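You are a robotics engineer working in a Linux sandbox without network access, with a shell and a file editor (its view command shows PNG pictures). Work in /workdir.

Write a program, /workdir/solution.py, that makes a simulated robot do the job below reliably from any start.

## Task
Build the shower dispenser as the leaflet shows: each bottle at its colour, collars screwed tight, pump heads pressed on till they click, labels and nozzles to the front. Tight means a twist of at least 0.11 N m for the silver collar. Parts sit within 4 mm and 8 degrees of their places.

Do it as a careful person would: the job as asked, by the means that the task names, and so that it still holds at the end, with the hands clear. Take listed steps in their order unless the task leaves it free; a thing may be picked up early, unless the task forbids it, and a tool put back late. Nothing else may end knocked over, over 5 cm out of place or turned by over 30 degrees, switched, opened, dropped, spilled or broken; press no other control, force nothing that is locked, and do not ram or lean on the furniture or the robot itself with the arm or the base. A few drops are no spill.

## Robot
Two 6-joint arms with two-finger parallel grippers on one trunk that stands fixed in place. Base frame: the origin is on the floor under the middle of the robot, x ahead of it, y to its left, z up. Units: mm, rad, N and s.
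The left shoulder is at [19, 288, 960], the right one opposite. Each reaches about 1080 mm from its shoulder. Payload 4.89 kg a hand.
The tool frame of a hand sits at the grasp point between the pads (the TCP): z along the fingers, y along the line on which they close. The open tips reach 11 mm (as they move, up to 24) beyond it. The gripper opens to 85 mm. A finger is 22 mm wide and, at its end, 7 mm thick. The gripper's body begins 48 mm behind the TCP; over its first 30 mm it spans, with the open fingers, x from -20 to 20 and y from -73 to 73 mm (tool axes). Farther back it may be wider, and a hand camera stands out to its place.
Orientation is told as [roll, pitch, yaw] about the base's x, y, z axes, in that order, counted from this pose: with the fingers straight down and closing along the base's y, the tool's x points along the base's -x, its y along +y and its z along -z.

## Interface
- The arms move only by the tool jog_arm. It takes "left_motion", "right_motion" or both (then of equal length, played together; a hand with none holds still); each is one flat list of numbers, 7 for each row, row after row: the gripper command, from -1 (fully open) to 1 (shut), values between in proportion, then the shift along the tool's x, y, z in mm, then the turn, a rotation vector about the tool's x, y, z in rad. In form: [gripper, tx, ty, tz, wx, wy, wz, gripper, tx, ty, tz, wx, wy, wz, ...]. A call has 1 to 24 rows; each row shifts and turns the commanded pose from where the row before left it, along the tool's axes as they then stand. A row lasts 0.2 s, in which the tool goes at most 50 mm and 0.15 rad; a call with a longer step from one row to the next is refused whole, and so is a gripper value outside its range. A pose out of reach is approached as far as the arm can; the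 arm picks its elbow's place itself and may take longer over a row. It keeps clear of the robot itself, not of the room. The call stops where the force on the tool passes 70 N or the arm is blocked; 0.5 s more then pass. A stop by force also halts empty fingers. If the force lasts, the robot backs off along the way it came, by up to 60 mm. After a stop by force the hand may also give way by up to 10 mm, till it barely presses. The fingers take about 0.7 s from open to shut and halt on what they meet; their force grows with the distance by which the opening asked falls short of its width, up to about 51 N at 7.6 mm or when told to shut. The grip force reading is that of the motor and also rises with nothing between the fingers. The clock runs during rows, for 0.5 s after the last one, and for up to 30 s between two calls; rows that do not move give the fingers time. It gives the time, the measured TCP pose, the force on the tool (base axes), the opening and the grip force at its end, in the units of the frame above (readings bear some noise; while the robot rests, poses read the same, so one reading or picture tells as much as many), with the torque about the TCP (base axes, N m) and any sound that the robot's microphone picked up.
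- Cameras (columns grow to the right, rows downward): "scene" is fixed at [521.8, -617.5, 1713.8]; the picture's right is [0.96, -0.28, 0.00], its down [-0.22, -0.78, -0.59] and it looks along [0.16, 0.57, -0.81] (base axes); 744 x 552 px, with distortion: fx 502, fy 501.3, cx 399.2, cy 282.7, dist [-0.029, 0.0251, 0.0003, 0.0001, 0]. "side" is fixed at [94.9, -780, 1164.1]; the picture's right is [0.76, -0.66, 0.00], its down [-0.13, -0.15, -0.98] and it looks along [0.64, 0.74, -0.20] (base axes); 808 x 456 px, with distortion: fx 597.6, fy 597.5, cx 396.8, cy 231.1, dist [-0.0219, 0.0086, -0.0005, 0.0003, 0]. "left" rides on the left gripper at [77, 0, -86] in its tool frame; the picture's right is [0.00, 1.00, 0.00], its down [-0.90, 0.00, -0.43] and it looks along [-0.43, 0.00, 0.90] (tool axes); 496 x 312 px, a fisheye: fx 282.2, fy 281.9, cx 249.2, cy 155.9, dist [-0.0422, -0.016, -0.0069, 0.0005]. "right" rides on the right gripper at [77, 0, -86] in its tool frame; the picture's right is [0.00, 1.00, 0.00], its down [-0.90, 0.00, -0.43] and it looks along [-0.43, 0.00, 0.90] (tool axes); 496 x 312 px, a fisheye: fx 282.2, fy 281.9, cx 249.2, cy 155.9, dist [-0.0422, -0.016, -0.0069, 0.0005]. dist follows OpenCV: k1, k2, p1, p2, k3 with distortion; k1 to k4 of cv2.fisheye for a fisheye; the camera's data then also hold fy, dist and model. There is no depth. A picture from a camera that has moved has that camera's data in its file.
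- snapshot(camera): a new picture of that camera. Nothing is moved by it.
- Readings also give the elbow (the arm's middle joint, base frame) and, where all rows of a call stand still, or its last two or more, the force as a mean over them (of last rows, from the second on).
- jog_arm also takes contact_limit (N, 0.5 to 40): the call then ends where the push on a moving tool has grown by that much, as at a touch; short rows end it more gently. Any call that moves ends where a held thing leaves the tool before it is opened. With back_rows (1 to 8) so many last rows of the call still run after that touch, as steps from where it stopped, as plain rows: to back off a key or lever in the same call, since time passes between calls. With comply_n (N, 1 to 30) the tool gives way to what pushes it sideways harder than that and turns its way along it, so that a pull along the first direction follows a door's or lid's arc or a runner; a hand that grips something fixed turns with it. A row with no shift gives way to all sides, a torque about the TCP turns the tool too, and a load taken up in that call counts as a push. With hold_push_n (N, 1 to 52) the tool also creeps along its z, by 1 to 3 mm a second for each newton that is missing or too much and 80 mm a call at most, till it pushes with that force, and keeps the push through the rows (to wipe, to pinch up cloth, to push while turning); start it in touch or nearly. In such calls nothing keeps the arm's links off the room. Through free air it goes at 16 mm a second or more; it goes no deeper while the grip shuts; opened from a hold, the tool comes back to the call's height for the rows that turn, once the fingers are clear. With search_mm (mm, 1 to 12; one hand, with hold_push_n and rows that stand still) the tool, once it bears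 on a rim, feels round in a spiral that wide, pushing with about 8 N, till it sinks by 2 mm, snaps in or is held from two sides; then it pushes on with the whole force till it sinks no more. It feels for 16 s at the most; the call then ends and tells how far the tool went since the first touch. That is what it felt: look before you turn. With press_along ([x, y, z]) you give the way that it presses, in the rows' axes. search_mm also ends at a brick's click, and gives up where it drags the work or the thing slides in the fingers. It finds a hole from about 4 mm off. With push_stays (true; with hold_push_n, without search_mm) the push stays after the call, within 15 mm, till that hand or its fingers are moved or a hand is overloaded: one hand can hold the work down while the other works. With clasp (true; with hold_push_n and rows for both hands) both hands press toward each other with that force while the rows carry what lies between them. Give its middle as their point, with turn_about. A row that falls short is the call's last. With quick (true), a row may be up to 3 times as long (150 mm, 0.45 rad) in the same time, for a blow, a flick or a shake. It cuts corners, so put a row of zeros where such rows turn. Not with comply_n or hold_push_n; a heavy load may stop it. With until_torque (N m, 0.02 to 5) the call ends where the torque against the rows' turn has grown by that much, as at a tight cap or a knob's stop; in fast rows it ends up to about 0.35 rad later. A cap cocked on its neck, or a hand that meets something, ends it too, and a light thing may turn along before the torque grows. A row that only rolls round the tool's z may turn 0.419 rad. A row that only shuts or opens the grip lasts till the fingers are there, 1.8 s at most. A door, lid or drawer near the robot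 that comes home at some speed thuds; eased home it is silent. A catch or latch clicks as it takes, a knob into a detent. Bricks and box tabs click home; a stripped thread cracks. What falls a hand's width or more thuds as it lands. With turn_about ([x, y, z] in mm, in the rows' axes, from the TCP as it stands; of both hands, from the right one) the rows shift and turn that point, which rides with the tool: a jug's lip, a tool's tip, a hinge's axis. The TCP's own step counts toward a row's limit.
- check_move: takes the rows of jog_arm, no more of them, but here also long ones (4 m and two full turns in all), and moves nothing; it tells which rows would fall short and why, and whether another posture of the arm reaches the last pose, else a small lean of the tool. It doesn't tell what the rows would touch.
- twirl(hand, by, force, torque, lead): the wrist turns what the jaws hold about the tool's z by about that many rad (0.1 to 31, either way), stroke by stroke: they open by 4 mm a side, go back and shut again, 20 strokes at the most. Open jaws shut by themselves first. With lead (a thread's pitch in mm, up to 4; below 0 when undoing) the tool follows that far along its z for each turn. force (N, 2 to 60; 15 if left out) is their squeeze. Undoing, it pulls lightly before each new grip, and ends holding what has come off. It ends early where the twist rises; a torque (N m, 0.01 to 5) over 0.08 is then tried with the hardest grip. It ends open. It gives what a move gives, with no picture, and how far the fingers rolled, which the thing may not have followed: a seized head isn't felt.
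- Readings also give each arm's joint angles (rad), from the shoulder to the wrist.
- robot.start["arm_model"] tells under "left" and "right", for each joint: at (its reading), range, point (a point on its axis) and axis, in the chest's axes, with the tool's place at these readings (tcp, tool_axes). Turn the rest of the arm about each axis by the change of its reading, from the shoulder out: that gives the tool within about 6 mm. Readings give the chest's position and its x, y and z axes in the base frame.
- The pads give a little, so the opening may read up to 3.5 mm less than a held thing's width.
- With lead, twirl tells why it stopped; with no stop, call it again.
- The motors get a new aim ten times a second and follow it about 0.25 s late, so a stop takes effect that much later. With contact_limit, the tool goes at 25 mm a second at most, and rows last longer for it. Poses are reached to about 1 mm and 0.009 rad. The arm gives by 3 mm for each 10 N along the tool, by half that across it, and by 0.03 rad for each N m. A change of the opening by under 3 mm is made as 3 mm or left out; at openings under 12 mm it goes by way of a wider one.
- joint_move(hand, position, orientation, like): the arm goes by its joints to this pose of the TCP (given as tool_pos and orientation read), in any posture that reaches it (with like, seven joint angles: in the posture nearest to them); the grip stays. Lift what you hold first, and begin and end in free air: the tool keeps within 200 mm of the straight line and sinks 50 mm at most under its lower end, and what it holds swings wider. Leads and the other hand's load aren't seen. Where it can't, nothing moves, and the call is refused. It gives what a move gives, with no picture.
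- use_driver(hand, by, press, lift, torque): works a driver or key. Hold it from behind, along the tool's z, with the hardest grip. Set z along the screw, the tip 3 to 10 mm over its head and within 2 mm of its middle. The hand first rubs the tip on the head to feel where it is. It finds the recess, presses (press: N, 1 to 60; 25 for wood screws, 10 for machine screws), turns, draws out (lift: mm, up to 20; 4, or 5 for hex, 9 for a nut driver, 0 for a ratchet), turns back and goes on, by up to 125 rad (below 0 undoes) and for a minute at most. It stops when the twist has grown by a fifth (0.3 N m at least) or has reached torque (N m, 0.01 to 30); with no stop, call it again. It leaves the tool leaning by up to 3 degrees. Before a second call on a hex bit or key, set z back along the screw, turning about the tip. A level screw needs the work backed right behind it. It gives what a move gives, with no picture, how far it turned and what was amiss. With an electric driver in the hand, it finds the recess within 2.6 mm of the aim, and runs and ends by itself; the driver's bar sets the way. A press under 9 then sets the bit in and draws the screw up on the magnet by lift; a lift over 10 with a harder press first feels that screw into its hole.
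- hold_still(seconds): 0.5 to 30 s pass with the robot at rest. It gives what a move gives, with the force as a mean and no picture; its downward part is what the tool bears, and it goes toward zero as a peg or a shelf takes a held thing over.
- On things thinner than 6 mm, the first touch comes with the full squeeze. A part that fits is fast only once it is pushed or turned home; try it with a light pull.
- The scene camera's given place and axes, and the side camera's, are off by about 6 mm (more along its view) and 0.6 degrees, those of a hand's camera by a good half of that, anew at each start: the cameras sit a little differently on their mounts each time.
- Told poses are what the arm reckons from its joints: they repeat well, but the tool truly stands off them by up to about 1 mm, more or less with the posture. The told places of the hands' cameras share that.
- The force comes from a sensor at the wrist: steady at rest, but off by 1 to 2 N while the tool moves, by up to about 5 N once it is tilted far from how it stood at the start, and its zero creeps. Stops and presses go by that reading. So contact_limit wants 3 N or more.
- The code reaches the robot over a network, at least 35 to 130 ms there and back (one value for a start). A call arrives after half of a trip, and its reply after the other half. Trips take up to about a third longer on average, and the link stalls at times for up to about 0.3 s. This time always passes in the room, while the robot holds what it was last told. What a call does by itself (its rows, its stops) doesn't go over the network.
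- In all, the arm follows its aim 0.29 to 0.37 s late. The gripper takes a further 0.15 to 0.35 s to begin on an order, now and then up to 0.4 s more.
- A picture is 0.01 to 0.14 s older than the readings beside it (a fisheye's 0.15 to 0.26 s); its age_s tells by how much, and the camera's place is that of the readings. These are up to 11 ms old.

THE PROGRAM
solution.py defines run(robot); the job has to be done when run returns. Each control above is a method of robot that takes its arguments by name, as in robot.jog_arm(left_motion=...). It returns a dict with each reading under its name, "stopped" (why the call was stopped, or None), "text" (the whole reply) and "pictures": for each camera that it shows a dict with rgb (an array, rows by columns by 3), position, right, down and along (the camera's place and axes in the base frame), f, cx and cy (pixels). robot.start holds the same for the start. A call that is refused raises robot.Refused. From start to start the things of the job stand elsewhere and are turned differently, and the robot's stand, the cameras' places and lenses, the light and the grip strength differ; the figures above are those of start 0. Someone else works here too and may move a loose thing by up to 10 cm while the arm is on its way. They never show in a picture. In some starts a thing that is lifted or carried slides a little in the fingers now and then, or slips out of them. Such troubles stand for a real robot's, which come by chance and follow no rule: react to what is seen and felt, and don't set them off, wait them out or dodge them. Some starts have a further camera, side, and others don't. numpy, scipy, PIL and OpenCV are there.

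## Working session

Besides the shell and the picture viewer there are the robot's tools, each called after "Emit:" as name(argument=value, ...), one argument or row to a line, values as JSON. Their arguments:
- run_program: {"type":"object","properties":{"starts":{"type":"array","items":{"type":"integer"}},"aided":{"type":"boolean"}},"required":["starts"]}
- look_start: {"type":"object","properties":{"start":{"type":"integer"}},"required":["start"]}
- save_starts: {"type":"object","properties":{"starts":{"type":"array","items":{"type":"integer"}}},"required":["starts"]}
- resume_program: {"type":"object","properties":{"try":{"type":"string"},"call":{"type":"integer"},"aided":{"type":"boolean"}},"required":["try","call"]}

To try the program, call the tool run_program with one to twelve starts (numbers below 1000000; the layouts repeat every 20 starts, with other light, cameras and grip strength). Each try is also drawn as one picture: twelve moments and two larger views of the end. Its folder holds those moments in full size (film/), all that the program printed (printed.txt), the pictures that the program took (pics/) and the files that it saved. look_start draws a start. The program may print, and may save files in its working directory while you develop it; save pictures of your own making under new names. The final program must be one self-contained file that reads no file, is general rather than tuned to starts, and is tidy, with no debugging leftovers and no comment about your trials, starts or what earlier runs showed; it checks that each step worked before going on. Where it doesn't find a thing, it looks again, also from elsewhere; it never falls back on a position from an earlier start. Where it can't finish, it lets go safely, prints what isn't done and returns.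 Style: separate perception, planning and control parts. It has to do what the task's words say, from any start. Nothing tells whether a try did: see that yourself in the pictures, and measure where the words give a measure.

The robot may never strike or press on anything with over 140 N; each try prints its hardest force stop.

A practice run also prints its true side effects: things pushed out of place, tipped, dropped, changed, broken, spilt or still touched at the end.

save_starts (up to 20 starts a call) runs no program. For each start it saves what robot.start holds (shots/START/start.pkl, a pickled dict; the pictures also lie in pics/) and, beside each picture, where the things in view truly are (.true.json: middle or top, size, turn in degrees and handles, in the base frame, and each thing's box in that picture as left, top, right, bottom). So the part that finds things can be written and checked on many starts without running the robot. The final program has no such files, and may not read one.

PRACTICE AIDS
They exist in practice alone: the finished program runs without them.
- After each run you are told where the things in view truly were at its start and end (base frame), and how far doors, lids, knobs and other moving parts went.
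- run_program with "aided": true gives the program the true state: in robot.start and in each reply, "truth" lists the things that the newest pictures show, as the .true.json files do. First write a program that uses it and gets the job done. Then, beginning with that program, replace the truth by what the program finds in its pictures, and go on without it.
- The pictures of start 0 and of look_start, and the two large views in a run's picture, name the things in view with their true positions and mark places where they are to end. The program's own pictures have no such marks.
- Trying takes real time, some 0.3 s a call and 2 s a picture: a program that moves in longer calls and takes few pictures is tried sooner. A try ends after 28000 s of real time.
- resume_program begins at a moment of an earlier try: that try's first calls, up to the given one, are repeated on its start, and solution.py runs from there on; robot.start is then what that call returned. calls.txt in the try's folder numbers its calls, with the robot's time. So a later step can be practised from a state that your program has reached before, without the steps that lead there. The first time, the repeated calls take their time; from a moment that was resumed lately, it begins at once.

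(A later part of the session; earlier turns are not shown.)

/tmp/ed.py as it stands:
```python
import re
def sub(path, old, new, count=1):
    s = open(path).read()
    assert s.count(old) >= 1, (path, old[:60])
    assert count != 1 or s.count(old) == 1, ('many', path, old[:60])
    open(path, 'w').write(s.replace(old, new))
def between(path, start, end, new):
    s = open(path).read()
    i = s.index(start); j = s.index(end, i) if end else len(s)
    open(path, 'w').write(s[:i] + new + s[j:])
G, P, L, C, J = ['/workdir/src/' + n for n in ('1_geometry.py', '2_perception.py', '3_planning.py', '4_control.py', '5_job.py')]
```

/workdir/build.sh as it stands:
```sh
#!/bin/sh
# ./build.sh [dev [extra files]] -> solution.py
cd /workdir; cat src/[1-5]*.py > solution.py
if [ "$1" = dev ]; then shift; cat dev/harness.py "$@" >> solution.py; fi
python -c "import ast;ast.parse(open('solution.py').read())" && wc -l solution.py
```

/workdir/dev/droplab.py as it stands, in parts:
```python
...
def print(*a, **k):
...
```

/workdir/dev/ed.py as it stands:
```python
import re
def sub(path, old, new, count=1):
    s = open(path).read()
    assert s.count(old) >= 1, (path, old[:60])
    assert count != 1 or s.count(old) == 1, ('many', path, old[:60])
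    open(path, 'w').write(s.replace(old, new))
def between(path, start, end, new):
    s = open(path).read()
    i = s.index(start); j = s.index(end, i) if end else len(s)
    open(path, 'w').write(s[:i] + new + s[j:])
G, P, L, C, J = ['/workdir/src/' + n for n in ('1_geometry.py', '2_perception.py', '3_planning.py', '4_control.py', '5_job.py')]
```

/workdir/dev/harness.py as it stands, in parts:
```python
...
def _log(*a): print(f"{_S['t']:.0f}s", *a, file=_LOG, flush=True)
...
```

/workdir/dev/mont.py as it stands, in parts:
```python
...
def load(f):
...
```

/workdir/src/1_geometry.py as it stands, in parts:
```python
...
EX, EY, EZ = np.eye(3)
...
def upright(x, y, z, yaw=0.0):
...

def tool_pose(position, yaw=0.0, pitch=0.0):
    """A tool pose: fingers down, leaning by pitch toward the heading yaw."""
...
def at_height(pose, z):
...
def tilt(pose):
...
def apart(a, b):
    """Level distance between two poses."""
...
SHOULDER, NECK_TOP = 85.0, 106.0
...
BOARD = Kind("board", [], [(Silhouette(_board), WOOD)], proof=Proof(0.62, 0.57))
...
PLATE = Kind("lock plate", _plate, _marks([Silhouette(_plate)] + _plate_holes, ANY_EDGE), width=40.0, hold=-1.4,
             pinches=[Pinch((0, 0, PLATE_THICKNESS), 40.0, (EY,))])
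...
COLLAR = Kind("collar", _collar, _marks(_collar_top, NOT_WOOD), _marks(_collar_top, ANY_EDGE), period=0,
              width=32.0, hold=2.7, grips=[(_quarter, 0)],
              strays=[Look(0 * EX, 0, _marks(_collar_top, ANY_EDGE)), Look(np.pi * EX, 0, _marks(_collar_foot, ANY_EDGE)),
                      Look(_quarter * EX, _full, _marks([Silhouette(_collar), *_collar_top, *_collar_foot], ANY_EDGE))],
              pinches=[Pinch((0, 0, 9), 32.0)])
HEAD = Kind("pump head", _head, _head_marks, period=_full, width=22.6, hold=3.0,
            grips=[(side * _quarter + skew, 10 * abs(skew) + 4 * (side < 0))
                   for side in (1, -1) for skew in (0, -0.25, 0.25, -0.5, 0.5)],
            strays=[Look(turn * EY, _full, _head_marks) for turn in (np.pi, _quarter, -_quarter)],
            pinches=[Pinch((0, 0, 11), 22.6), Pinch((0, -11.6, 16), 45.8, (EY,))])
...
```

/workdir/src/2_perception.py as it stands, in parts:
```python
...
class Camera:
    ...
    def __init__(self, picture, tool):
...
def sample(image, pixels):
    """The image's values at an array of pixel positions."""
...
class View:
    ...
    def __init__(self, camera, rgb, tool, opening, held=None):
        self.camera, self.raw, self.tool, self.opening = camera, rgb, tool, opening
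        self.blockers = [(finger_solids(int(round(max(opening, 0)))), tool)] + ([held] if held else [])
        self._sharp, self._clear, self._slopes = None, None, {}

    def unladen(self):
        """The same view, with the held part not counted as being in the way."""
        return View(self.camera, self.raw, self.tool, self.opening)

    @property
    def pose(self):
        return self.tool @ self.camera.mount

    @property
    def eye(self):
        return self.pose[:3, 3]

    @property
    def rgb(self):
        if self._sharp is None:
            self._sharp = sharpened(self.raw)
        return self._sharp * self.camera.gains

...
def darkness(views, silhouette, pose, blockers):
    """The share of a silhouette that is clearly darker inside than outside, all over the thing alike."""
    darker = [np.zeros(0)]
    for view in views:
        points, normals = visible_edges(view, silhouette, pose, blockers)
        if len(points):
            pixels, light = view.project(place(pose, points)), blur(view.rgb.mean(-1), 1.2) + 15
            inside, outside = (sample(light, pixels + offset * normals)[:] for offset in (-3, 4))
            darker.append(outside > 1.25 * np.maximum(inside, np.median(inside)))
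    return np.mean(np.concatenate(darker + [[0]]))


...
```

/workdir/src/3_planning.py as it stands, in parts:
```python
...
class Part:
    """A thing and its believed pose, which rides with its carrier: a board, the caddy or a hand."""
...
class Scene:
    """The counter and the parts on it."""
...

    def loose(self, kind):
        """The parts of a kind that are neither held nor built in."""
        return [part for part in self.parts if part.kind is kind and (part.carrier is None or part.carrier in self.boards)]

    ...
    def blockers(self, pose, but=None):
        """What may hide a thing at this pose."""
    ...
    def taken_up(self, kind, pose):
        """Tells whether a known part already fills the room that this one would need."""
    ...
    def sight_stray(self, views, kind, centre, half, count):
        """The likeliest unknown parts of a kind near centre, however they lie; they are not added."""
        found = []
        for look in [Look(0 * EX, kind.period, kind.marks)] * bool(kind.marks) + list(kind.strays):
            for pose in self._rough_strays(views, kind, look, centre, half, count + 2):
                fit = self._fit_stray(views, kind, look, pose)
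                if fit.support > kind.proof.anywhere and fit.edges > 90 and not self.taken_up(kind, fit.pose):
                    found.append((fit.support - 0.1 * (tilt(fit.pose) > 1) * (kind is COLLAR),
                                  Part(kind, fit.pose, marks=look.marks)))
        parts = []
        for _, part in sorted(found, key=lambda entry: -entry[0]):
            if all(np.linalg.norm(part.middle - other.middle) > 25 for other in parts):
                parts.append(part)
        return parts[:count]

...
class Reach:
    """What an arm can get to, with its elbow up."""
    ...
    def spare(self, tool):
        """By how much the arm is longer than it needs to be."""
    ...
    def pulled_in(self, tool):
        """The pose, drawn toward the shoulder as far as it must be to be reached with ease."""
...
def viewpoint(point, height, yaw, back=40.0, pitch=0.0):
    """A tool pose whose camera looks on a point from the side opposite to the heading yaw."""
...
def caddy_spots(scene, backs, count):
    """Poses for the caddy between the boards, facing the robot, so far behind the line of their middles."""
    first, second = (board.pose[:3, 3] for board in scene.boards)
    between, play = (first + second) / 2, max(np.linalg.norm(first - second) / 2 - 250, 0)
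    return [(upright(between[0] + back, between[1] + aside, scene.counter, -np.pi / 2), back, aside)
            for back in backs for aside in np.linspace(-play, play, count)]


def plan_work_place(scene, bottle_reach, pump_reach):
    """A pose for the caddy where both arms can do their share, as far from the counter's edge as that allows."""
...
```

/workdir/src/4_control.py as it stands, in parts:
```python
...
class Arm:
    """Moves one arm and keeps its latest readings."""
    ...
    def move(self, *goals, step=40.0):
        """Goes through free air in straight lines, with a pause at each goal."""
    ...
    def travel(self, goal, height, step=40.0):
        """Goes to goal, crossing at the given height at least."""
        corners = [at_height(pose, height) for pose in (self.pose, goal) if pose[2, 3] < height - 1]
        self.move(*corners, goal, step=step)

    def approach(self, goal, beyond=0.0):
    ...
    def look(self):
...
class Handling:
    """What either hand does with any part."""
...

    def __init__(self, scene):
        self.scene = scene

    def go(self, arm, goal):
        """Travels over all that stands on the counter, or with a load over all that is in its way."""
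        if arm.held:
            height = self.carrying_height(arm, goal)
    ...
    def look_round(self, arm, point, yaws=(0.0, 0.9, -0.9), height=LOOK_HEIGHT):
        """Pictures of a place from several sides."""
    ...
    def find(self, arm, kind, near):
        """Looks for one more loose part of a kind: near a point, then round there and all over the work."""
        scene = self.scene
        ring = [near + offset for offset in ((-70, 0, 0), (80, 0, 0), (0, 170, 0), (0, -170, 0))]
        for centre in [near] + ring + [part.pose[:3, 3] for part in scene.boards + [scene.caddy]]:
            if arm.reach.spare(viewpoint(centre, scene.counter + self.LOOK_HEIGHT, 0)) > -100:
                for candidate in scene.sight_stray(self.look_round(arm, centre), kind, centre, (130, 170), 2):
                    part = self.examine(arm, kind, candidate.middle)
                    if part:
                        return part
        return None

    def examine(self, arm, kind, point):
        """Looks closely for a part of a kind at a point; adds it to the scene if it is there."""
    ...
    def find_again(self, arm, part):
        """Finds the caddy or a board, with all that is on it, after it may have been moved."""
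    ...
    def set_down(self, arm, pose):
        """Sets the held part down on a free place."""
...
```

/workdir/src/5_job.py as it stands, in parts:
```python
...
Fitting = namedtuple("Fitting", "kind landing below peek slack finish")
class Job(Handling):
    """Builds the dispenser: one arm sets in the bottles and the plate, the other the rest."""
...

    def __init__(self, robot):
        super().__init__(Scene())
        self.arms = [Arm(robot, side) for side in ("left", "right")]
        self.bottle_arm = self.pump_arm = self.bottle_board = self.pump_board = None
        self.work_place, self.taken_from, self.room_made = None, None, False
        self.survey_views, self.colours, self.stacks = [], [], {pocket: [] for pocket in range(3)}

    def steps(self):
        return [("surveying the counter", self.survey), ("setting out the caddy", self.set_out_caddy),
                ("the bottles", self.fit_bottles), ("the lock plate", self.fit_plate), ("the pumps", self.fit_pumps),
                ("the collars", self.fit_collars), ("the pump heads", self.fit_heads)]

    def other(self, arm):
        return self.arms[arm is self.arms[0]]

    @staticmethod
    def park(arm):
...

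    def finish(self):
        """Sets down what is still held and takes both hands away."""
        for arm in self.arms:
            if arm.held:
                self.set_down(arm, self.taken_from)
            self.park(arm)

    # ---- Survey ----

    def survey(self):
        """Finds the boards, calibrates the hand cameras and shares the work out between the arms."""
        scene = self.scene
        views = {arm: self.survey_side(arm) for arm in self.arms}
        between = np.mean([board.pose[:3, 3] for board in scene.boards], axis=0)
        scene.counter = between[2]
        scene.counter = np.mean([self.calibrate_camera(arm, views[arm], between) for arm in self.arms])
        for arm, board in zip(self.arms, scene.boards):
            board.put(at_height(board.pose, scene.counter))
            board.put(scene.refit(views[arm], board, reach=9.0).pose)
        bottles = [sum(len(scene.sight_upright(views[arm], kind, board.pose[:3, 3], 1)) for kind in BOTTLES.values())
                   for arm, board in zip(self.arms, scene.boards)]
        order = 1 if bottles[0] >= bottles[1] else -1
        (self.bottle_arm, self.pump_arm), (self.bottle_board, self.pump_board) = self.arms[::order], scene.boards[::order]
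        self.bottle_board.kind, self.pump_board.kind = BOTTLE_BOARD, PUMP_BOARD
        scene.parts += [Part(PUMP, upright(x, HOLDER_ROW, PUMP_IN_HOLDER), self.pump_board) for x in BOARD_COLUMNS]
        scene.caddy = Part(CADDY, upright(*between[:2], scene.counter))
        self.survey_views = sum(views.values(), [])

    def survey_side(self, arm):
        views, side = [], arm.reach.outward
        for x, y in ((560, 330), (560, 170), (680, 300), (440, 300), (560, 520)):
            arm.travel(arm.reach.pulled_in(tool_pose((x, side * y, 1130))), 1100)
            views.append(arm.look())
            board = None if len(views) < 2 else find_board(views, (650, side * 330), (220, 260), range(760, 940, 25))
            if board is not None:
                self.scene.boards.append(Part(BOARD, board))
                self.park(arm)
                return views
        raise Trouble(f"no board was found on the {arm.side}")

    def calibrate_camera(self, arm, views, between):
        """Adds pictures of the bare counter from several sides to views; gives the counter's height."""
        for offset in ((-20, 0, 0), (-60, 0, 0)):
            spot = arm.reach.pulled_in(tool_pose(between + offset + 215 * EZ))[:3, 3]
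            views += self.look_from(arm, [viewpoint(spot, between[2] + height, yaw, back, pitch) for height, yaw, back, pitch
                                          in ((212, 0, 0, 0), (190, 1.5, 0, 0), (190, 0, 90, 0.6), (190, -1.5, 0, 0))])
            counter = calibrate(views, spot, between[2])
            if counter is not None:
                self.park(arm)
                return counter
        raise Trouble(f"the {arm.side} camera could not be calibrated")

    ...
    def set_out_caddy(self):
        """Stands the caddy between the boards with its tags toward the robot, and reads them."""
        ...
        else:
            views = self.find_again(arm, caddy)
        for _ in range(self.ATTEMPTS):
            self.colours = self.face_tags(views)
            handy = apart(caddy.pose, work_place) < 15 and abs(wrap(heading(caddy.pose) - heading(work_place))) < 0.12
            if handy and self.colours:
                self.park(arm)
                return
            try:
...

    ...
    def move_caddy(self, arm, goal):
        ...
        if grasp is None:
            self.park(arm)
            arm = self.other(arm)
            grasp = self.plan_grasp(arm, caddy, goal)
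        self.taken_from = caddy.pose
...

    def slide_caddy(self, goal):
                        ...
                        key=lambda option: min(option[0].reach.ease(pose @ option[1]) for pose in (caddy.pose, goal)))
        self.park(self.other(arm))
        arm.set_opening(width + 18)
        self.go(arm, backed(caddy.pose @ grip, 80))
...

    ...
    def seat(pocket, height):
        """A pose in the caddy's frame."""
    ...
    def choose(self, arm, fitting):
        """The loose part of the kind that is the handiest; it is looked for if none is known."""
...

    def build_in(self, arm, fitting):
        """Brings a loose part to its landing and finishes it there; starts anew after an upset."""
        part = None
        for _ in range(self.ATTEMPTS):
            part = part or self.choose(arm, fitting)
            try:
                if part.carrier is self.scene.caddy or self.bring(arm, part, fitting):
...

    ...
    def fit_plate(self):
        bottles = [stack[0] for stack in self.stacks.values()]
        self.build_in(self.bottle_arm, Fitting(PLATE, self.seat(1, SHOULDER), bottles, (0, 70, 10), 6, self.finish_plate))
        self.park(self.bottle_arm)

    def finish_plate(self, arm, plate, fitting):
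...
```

```bash
cd /workdir && cp -r src dev/src_ctx9 && cat dev/harness.py && cat dev/droplab.py && cat dev/plan.py | head -50
```

```text
# ---------------- dev harness ----------------
import pickle, traceback, time as _time
np.set_printoptions(precision=1, suppress=True, linewidth=200)
_LOG = open('log.txt', 'w'); _S = {'n': 0, 'truth': None, 't': 0}
def _log(*a): print(f"{_S['t']:.0f}s", *a, file=_LOG, flush=True)
_print = print
def print(*a, **k):
    _print(*a, **k)
    if 'file' not in k: _log('PRINT', *a)
def _true(kind, pose):
    key = {'pump': 'white pump', 'pump head': 'head', 'lock plate': 'plate', 'board': 'board'}.get(kind.name, kind.name.split()[0])
    best = None
    for x in _S['truth'] or []:
        if key in x['name'] and 'size' in x and (key == 'board' or 'board' not in x['name']):
            a = np.radians(x['yaw']); c = np.array(x['centre'])
            if key == 'head': c = c + 11.5 * np.array([-np.sin(a), np.cos(a), 0])
            c[2] = x['foot_top_z'][0]; d = pose[:3, 3] - c
            if tilt(pose) > .5 or x['tilt'] > 30: d = middle(kind, pose) - x['centre']
            per = kind.period or 1e-9
            if best is None or np.linalg.norm(d) < np.linalg.norm(best[:3]): best = np.r_[d, np.degrees((heading(pose) - a + per / 2) % per - per / 2), x['tilt']]
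    return '' if best is None else f'err {best}'
def _wrap(cls, name, after):
    f = getattr(cls, name)
    def g(*a, **k):
        try: r = f(*a, **k)
        except Exception as e:
            if name in ('take', 'bring', 'inspect', 'screw_tight'): _log(name, 'RAISED', repr(e)[:150])
            raise
        try: after(r, *a, **k)
        except Exception: _log('logerr', traceback.format_exc())
        return r
    setattr(cls, name, g)
def _read(r, arm, reply):
    _S['t'] = reply['t']
    if reply.get('heard'): _log('heard', reply['heard'])
    if reply['stopped'] and 'changed by as much' not in str(reply['stopped']): _log('stopped', str(reply['stopped'])[:140])
_wrap(Arm, '_read', _read)
def _look(v, arm):
    _S['n'] += 1
    tag = '-'.join([f.name for f in traceback.extract_stack() if f.name in ('survey', 'set_out_caddy', 'find', 'find_again', 'find_label', 'take', 'close_in', 'aim', 'inspect', 'fit_bottles', 'fit_plate', 'fit_pumps', 'fit_collars', 'fit_heads', 'examine', 'true_up', 'slide_caddy')])
    job = _S['job']
    pickle.dump(dict(rgb=v.raw, tool=v.tool, w=v.opening, side=arm.side, truth=_S['truth'], cam=arm.camera.__dict__.copy(), counter=job.scene.counter, t=_S['t'],
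                     held=arm.held and (arm.held.kind.name, arm.held.pose), boards=[b.pose for b in job.scene.boards],
                     parts=[(p.kind.name, p.pose, type(p.carrier).__name__) for p in job.scene.parts]), open(f"{_S['n']:03d}_{tag}.pkl", 'wb'))
_wrap(Arm, 'look', _look)
_wrap(Job, '__init__', lambda r, job, robot: _S.update(job=job))
_wrap(Scene, 'refit', lambda f, job, views, part, marks=None, *a, **k: _log(f"#{_S['n']} refit {part.kind.name}{' top' if marks else ''} sup {f.support:.2f} n{f.edges} d", (f.pose - part.pose)[:3, 3], f'{np.degrees(wrap(heading(f.pose) - heading(part.pose))):.1f}', _true(part.kind, f.pose)))
for _n in ('sight_upright', 'sight_stray'): _wrap(Scene, _n, lambda r, job, views, kind, *a, **k: _log(f"#{_S['n']} sight {kind.name}", [f'{p.pose[:3, 3]} {np.degrees(heading(p.pose)):.0f} t{np.degrees(tilt(p.pose)):.0f} ' + _true(kind, p.pose) for p in r]))
_wrap(Handling, 'take', lambda r, job, arm, part, *a: _log(f'took {part.kind.name} w {arm.opening} yaw {np.degrees(heading(arm.pose)):.0f} lean {np.degrees(lean(arm.pose)):.0f} cost {a[0].cost:.0f} at', arm.pose[:3, 3]))
_cg = Handling.check_grip
def _check_grip(job, arm, view, doubted):
    before = arm.held.pose; _cg(job, arm, view, doubted); R = arm.pose[:3, :3]; after = arm.held.pose
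    _log(f"#{_S['n']} grip {arm.held.kind.name} w {arm.opening} sup 1 d", (after - before)[:3, 3] @ R, np.degrees(before[:3, :3] @ turn_between(before, after) @ R), 'after', _true(arm.held.kind, after))
Handling.check_grip = _check_grip
_wrap(Handling, 'lower_into', lambda r, job, arm, pose, slack: _log('lowered', arm.held.kind.name, r, 'off', (arm.held.pose - pose)[:3, 3], 'F', arm.force))
_wrap(Arm, 'approach', lambda r, arm, goal, **k: r and arm.pose[2, 3] - goal[2, 3] > 4 and _log('FEEL caught at', (arm.pose - goal)[:3, 3], arm.force))
_wrap(Scene, 'sight_seated', lambda r, sc, views, part: _log(f"#{_S['n']} seated {part.kind.name}", 'NOT' if r is None else _true(part.kind, r)))
_wrap(Arm, 'roll', lambda r, arm, angle, *a, **k: angle > 0 and _log(f'roll {angle:.2f} -> {arm.reach.roll(arm.pose):.2f} z {arm.pose[2, 3]} F', arm.force, f'M {arm.moment[2]:.3f}', r))
_wrap(Arm, 'press', lambda r, arm, t, f, *a: _log('pressed', f, arm.clicked, arm.pose[2, 3], arm.force))
_wrap(Job, 'survey', lambda r, job: _log('counter', job.scene.counter, [_true(BOARD, b.pose) for b in job.scene.boards]))
_wrap(Job, 'face_tags', lambda r, job, v: _log('tags', r, job.scene.caddy.pose[:3, 3], np.degrees(heading(job.scene.caddy.pose)).round()))
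_ch = Arm._check_hold
def _check_hold(arm):
    part = arm.held
    try: _ch(arm)
    except Lost:
        _log('SLIP', part.kind.name, 'at', part.pose[:3, 3], 'from', _S['job'].taken_from[:3, 3], 'caddy', _S['job'].scene.caddy.pose[:3, 3]); raise
Arm._check_hold = _check_hold
_run = run
class _Spy:
    def __init__(s, robot): s._r = robot
    def __getattr__(s, k): return getattr(s._r, k)
    def snapshot(s, **k):
        reply = s._r.snapshot(**k); t = reply.get('truth')
        if t is not None: _S['truth'] = t['things'] if isinstance(t, dict) else t
        return reply
def run(robot):
    t0 = _time.time()
    try: _run(_Spy(robot))
    except Exception: _print(traceback.format_exc()[-900:]); _log(traceback.format_exc())
    _print(f"t {_S['t']:.0f} pics {_S['n']} real {_time.time() - t0:.0f}")

# ---------------- drop injection (practice only) ----------------
_D = {'rows': None, 'rng': None, 'seen': [], 'notes': [], 'dropped': False}
_CHANCE = {'bottle': 0, 'plate': 1, 'pump': 0, 'collar': 0, 'head': .9}
def print(*a, **k):
    if 'file' in k: _print(*a, **k)
    else: _log('PRINT', *a)
_bring = Job.bring
def _bring_drop(job, arm, part, fitting):
    if not any(f is fitting for f in _D['seen']):
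        _D['seen'].append(fitting)
        if _D['rng'].random() < _CHANCE[part.kind.name.split()[-1]]: _D['rows'] = int(_D['rng'].integers(2, 25))
    try: return _bring(job, arm, part, fitting)
    finally: _D['rows'] = None
Job.bring = _bring_drop
_play = Arm.play
def _play_drop(arm, steps, **options):
    k = _D['rows']
    if arm.held and k is not None and not options:
        if len(steps) <= k: _D['rows'] -= len(steps)
        else:
            _D['rows'] = None; _D['dropped'] = True
            if k > 20: _play(arm, steps[:k - 20]); steps, k = steps[k - 20:], 20
            wide = 1 - 2 * (arm.opening + 7) / 85
            rows = [(1, *s) for s in steps[:k]] + [(wide, *s) for s in (list(steps[k:k + 3]) + [np.zeros(6)] * 3)[:3]]
            arm._read(arm.robot.jog_arm(**{arm.side + '_motion': [float(v) for r in rows for v in r]}))
            _log('DROP', arm.held.kind.name, arm.held.pose[:3, 3], 'rows', k)
            arm._read(arm.robot.jog_arm(**{arm.side + '_motion': [1., 0, 0, 0, 0, 0, 0]}))
            arm._check_hold(); _log('DROP failed'); _D['dropped'] = False
            raise Upset('no drop')
    return _play(arm, steps, **options)
Arm.play = _play_drop
_build_in = Job.build_in
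def _build_in_lab(job, arm, fitting):
    _D['dropped'] = False; t0 = _S['t']
    if any(b is None for b in fitting.below): return None
    try: part = _build_in(job, arm, fitting); res = 'ok'
    except Trouble as t:
        part, res = None, 'FAIL ' + str(t)[:40]
        if arm.held: job.set_down(arm, job.taken_from)
    if _D['dropped'] or part is None:
        _D['notes'].append(f"{fitting.kind.name.split()[-1]}@{t0:.0f}+{_S['t'] - t0:.0f} {res}"); _log('RESULT', _D['notes'][-1])
    return part
Job.build_in = _build_in_lab
_top = Job.top_each_bottle
def _top_lab(job, *a):
    job.stacks = {k: s for k, s in job.stacks.items() if s and s[-1] is not None}
    _top(job, *a)
Job.top_each_bottle = _top_lab
_run2 = run
def run(robot):
    _D['rng'] = np.random.default_rng(int(abs(robot.start['left_tool_pos'][0]) * 10 + abs(robot.start['right_tool_pos'][1]) * 1e4) + _SEED)
    _run2(robot); _print('; '.join(_D['notes']))
_SEED = 5
exec(open('/workdir/dev/off.py').read())
start=pickle.load(open('/workdir/shots/7/start.pkl','rb'))
LAND={'pump':15.5,'collar':101,'pump head':128,'lock plate':85}
def scene_of(p):
    sc=Scene(); sc.counter=p['counter']; B=p['boards']; k=0 if B[0][1,3]>B[1][1,3] else 1
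    sc.boards=[Part(BOTTLE_BOARD,B[0]),Part(PUMP_BOARD,B[1])]
    sc.parts=[Part(KINDS[n],T) for n,T,c in p['parts'] if c!='Arm']; sc.caddy=[q for q in sc.parts if q.kind is CADDY][0]; return sc
def chain(sc,reach,part,seat):
    s=''
    for _ in range(4):
        t0=time.time(); g=GraspPlanner(sc,reach,part,seat).plan()
        if not g: return s+'NONE'
        a=g.pose@g.grip; b=(seat if g.stopover is None else g.stopover)@inverse(g.held)
        s+=f"[c{g.cost:.0f} w{g.width:.0f} {np.degrees(heading(a)):.0f}/{np.degrees(lean(a)):.0f}>{np.degrees(heading(b)):.0f}/{np.degrees(lean(b)):.0f} {time.time()-t0:.0f}s"
        if g.stopover is None: return s+' seat]'
        s+=f" t{np.degrees(tilt(g.stopover)):.0f}] "; T=g.stopover
        if tilt(T)<.05: T=levelled(T)
        elif part.kind is PUMP: 
            ax=np.arctan2(T[1,2],T[0,2]); m=middle(PUMP,T); T=upright(0,0,0,ax+np.pi/2)@frame(turn=1.49*EX); T=resting(PUMP,shifted(T,m-middle(PUMP,T)),sc.counter+8)
        part.put(T)
    return s+'LOOP'
if __name__=='__main__':
  cache=pickle.load(open('/tmp/strays.pkl','rb')) if os.path.exists('/tmp/strays.pkl') else {}
  for r in runs('010'):
    D=[(l.split('DROP ')[1].split(' [')[0],np.array(l.split('[')[1].split(']')[0].split(),float),int(l.split()[-1])) for l in open(f'/workdir/runs/{r.name}/log.txt') if 'DROP' in l]
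    for name,to,n in D:
        if not any(name.endswith(w) for w in sys.argv[1:]): continue
        kind=KINDS[name]; sc=scene_of(r[n]); reach=Reach(start,r[n]['side'])
        if (r.name,n) not in cache: cache[r.name,n]=[q.pose for q in sc.sight_stray([r[n-k]['v'] for k in (0,1,2)],kind,to,(130,170),1)]
        for T in cache[r.name,n]:
            part=Part(kind,T); sc.parts.append(part)
            print(r.name[-2:],n,name[-6:],part.middle.round(),f't{np.degrees(tilt(part.pose)):.0f} ax{np.degrees(np.arctan2(part.pose[1,2],part.pose[0,2])):.0f}',chain(sc,reach,part,sc.caddy.pose@upright(0,0,10+LAND.get(name,0))),flush=True)
  pickle.dump(cache,open('/tmp/strays.pkl','wb'))
```

```bash
cd /workdir && ./build.sh && cat > /tmp/lay.py <<'E'
exec(open('/workdir/dev/off.py').read())
import json,glob
for s in range(20):
    st=pickle.load(open(f'/workdir/shots/{s}/start.pkl','rb'))
    f=glob.glob(f'/workdir/shots/{s}/**/*scene*.true.json',recursive=True)[0]
    t=json.load(open(f)); t=t['things'] if isinstance(t,dict) else t
    B=[x for x in t if 'board' in x['name']]
    if len(B)<2: print(s,[x['name'] for x in t]); continue
    sc=Scene(); sc.counter=838; B.sort(key=lambda b:-b['centre'][1])
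    sc.boards=[Part(BOARD,upright(b['centre'][0],b['centre'][1],838,np.radians(b['yaw']))) for b in B]
    R=[Reach(st,side) for side in('left','right')]
    g=[x for x in t if 'green' in x['name']][0]['centre']
    k=0 if abs(g[1]-B[0]['centre'][1])<abs(g[1]-B[1]['centre'][1]) else 1
    wp=plan_work_place(sc,R[k],R[1-k])
    mid=np.mean([b['centre'] for b in B],0)
    print(s,'LR'[k],[np.round(b['centre'][:2]) for b in B],'wp',wp[:2,3].round(),'fwd',round(mid[0]-wp[0,3]),'spare peek70/102',[round(R[k].spare(wp@tool_pose((0,d,165)))) for d in (70,102)])
E
python /tmp/lay.py
```

```text
2086 solution.py
0 L [array([691., 210.]), array([ 685., -355.])] wp [668. -72.] fwd 20 spare peek70/102 [36, 11]
1 L [array([751., 426.]), array([ 737., -151.])] wp [674.  99.] fwd 70 spare peek70/102 [113, 86]
2 L [array([630., 354.]), array([ 640., -216.])] wp [615.  69.] fwd 20 spare peek70/102 [149, 123]
3 L [array([641., 404.]), array([ 635., -155.])] wp [613. 117.] fwd 25 spare peek70/102 [171, 145]
4 ['dispenser caddy', 'green shampoo bottle', 'white pump', 'purple conditioner bottle', 'white pump', 'orange body wash bottle', 'white pump', 'black lock plate', 'silver collar', 'black pump head', 'silver collar', 'black pump head', 'silver collar', 'black pump head', 'pump board', "wax pot's bail"]
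5 L [array([581., 284.]), array([ 585., -265.])] wp [563.  10.] fwd 20 spare peek70/102 [160, 136]
6 ['dispenser caddy', 'green shampoo bottle', 'white pump', 'purple conditioner bottle', 'white pump', 'orange body wash bottle', 'white pump', 'black lock plate', 'silver collar', 'black pump head', 'silver collar', 'black pump head', 'silver collar', 'black pump head', 'pump board', "wax pot's bail"]
7 ['dispenser caddy', 'green shampoo bottle', 'white pump', 'purple conditioner bottle', 'white pump', 'orange body wash bottle', 'white pump', 'black lock plate', 'silver collar', 'black pump head', 'silver collar', 'black pump head', 'silver collar', 'black pump head', "wax pot's bail", 'wax pot']
8 ['dispenser caddy', 'green shampoo bottle', 'white pump', 'purple conditioner bottle', 'white pump', 'orange body wash bottle', 'white pump', 'black lock plate', 'silver collar', 'black pump head', 'silver collar', 'black pump head', 'silver collar', 'black pump head', 'pump board', "wax pot's bail"]
9 L [array([693., 253.]), array([ 688., -274.])] wp [670. -10.] fwd 20 spare peek70/102 [67, 41]
10 L [array([590., 410.]), array([ 585., -163.])] wp [568. 124.] fwd 20 spare peek70/102 [211, 185]
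11 L [array([635., 396.]), array([ 641., -135.])] wp [608. 119.] fwd 30 spare peek70/102 [176, 149]
12 L [array([625., 350.]), array([ 640., -206.])] wp [612.  72.] fwd 20 spare peek70/102 [152, 127]
13 L [array([575., 236.]), array([ 575., -276.])] wp [555. -20.] fwd 20 spare peek70/102 [150, 126]
14 ['dispenser caddy', 'green shampoo bottle', 'white pump', 'purple conditioner bottle', 'white pump', 'orange body wash bottle', 'white pump', 'black lock plate', 'silver collar', 'black pump head', 'silver collar', 'black pump head', 'silver collar', 'black pump head', 'pump board']
15 L [array([675., 260.]), array([ 688., -289.])] wp [662. -14.] fwd 20 spare peek70/102 [72, 47]
16 L [array([686., 243.]), array([ 702., -318.])] wp [674. -38.] fwd 20 spare peek70/102 [50, 25]
17 L [array([694., 371.]), array([ 685., -196.])] wp [660.  71.] fwd 30 spare peek70/102 [114, 87]
18 L [array([736., 396.]), array([ 735., -146.])] wp [666. 104.] fwd 70 spare peek70/102 [122, 95]
19 L [array([627., 298.]), array([ 648., -239.])] wp [618.  30.] fwd 20 spare peek70/102 [128, 103]
```

```bash
cd /workdir && cat > /tmp/e1.py <<'E'
exec(open('/workdir/dev/ed.py').read())
# darkness
sub(P, '''            inside, outside = (sample(light, pixels + offset * normals)[:] for offset in (-3, 4))''',
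       '''            inside, outside = (sample(light, pixels + offset * normals) for offset in (-3, 4))''')
sub(L, '''                if fit.support > kind.proof.anywhere and fit.edges > 90 and not self.taken_up(kind, fit.pose):
                    found.append((fit.support - 0.1 * (tilt(fit.pose) > 1) * (kind is COLLAR),
                                  Part(kind, fit.pose, marks=look.marks)))
''', '''                dark = darkness(views, HEAD.marks[0][0], fit.pose, self.blockers(fit.pose)) if kind is HEAD else 1.0
                proven = fit.support > kind.proof.anywhere and fit.edges > 90 and dark > 0.6
                if proven and not self.taken_up(kind, fit.pose):
                    merit = fit.support + 0.5 * dark - 0.1 * (kind is COLLAR and tilt(fit.pose) > 1)
                    found.append((merit, Part(kind, fit.pose, marks=look.marks)))
''')
# the middle of the work
sub(L, '''    def loose(self, kind):''', '''    @property
    def between(self):
        """The point midway between the boards."""
        return np.mean([board.pose[:3, 3] for board in self.boards], axis=0)

    def loose(self, kind):''')
sub(L, '''    first, second = (board.pose[:3, 3] for board in scene.boards)
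    between, play = (first + second) / 2, max(np.linalg.norm(first - second) / 2 - 250, 0)
    return [(upright(between[0] + back, between[1] + aside, scene.counter, -np.pi / 2), back, aside)
''', '''    (x, y, _), play = scene.between, max(apart(*(board.pose for board in scene.boards)) / 2 - 250, 0)
    return [(upright(x + back, y + aside, scene.counter, -np.pi / 2), back, aside)
''')
# travel
sub(C, '''        corners = [at_height(pose, height) for pose in (self.pose, goal) if pose[2, 3] < height - 1]
        self.move(*corners, goal, step=step)
''', '''        rise, descent = at_height(self.pose, height), self.reach.pulled_in(at_height(goal, height))
        corners = [corner for corner, end in ((rise, self.pose), (descent, goal)) if end[2, 3] < height - 1]
        self.move(*corners, goal, step=step)

    def park(self):
        """Takes the hand up and out to its own side, unless it is there."""
        rest = tool_pose((440, 500 * self.reach.outward, 1150))
        if apart(self.pose, rest) > 20:
            self.travel(rest, min(self.pose[2, 3] + 160, 1060))
''')
sub(C, '''    def __init__(self, scene):
        self.scene = scene

    def go(self, arm, goal):
        """Travels over all that stands on the counter, or with a load over all that is in its way."""
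''', '''    def __init__(self, robot):
        self.scene, self.arms = Scene(), [Arm(robot, side) for side in ("left", "right")]

    def other(self, arm):
        return self.arms[arm is self.arms[0]]

    def arm_for(self, point, arm):
        """The arm to work at a point: the given one, unless the point lies too far over on the other's side."""
        across = arm.reach.outward * (self.scene.between - point)[1]
        stretched = arm.reach.spare(tool_pose(point + 130 * EZ)) < 10
        return self.other(arm) if across > (0 if stretched else 110) else arm

    def go(self, arm, goal):
        """Travels over all that stands on the counter, or with a load over all in its way; the other arm makes way."""
        self.other(arm).park()
''')
sub(C, '''            if arm.reach.spare(viewpoint(centre, scene.counter + self.LOOK_HEIGHT, 0)) > -100:
                for candidate in scene.sight_stray(self.look_round(arm, centre), kind, centre, (130, 170), 2):
                    part = self.examine(arm, kind, candidate.middle)
''', '''            nearer = self.arm_for(centre, arm)
            if nearer.reach.spare(viewpoint(centre, scene.counter + self.LOOK_HEIGHT, 0)) > -100:
                for candidate in scene.sight_stray(self.look_round(nearer, centre), kind, centre, (130, 170), 2):
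                    part = self.examine(nearer, kind, candidate.middle)
''')
sub(C, '''        scene = self.scene
        top = max(''', '''        scene, arm = self.scene, self.arm_for(point, arm)
        top = max(''')
sub(J, '''        super().__init__(Scene())
        self.arms = [Arm(robot, side) for side in ("left", "right")]
''', '''        super().__init__(robot)
''')
between(J, '    def other(self, arm):', '    def finish(self):', '')
sub(J, '''                self.set_down(arm, self.taken_from)
            self.park(arm)
''', '''                self.set_down(arm, self.taken_from)
            arm.park()
''')
sub(J, '''        between = np.mean([board.pose[:3, 3] for board in scene.boards], axis=0)
''', '''        between = scene.between
''')
sub(J, '''                self.scene.boards.append(Part(BOARD, board))
                self.park(arm)
''', '''                self.scene.boards.append(Part(BOARD, board))
                arm.park()
''')
sub(J, '''            if counter is not None:
                self.park(arm)
''', '''            if counter is not None:
''')
sub(J, '''            if handy and self.colours:
                self.park(arm)
''', '''            if handy and self.colours:
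''')
sub(J, '''            self.park(arm)
            arm = self.other(arm)
''', '''            arm = self.other(arm)
''')
sub(J, '''        self.park(self.other(arm))
''', '')
sub(J, '''        self.find_again(arm, caddy)
        self.park(arm)
''', '''        self.find_again(arm, caddy)
''')
sub(J, '''        self.build_in(self.bottle_arm, Fitting(PLATE, self.seat(1, SHOULDER), bottles, (0, 70, 10), 6, self.finish_plate))
        self.park(self.bottle_arm)
''', '''        peek = (0, np.clip(self.scene.between[0] + 32 - self.scene.caddy.pose[0, 3], 70, 100), 10)
        self.build_in(self.bottle_arm, Fitting(PLATE, self.seat(1, SHOULDER), bottles, peek, 6, self.finish_plate))
''')
sub(J, '''    def build_in(self, arm, fitting):
        """Brings a loose part to its landing and finishes it there; starts anew after an upset."""
        part = None
        for _ in range(self.ATTEMPTS):
            part = part or self.choose(arm, fitting)
''', '''    def build_in(self, own_arm, fitting):
        """Brings a loose part to its landing and finishes it there; starts anew after an upset."""
        part = None
        for _ in range(self.ATTEMPTS):
            part = part or self.choose(own_arm, fitting)
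            arm = self.arm_for(part.middle, own_arm)
''')
E
python /tmp/e1.py && grep -n "park" src/*.py; ./build.sh
```

```text
src/4_control.py:67:    def park(self):
src/4_control.py:148:        self.other(arm).park()
src/5_job.py:36:            arm.park()
src/5_job.py:67:                arm.park()
2098 solution.py
```

```bash
cd /workdir && cat > /tmp/e2.py <<'E'
exec(open('/workdir/dev/ed.py').read())
sub('/workdir/dev/droplab.py', "_run2 = run\n", '''_slide = Job.slide_caddy
def _slide_lab(job, goal):
    keep = job.stacks; job.stacks = {k: [p for p in s if p is not None] for k, s in keep.items()}
    try: _slide(job, goal)
    finally: job.stacks = keep
Job.slide_caddy = _slide_lab
_af = Handling.arm_for
def _arm_for(job, point, arm):
    r = _af(job, point, arm)
    if r is not arm: _log('SWITCH to', r.side, 'for', point)
    return r
Handling.arm_for = _arm_for
_run2 = run
''')
E
python /tmp/e2.py && ./build.sh dev dev/droplab.py
```

```text
2247 solution.py
```

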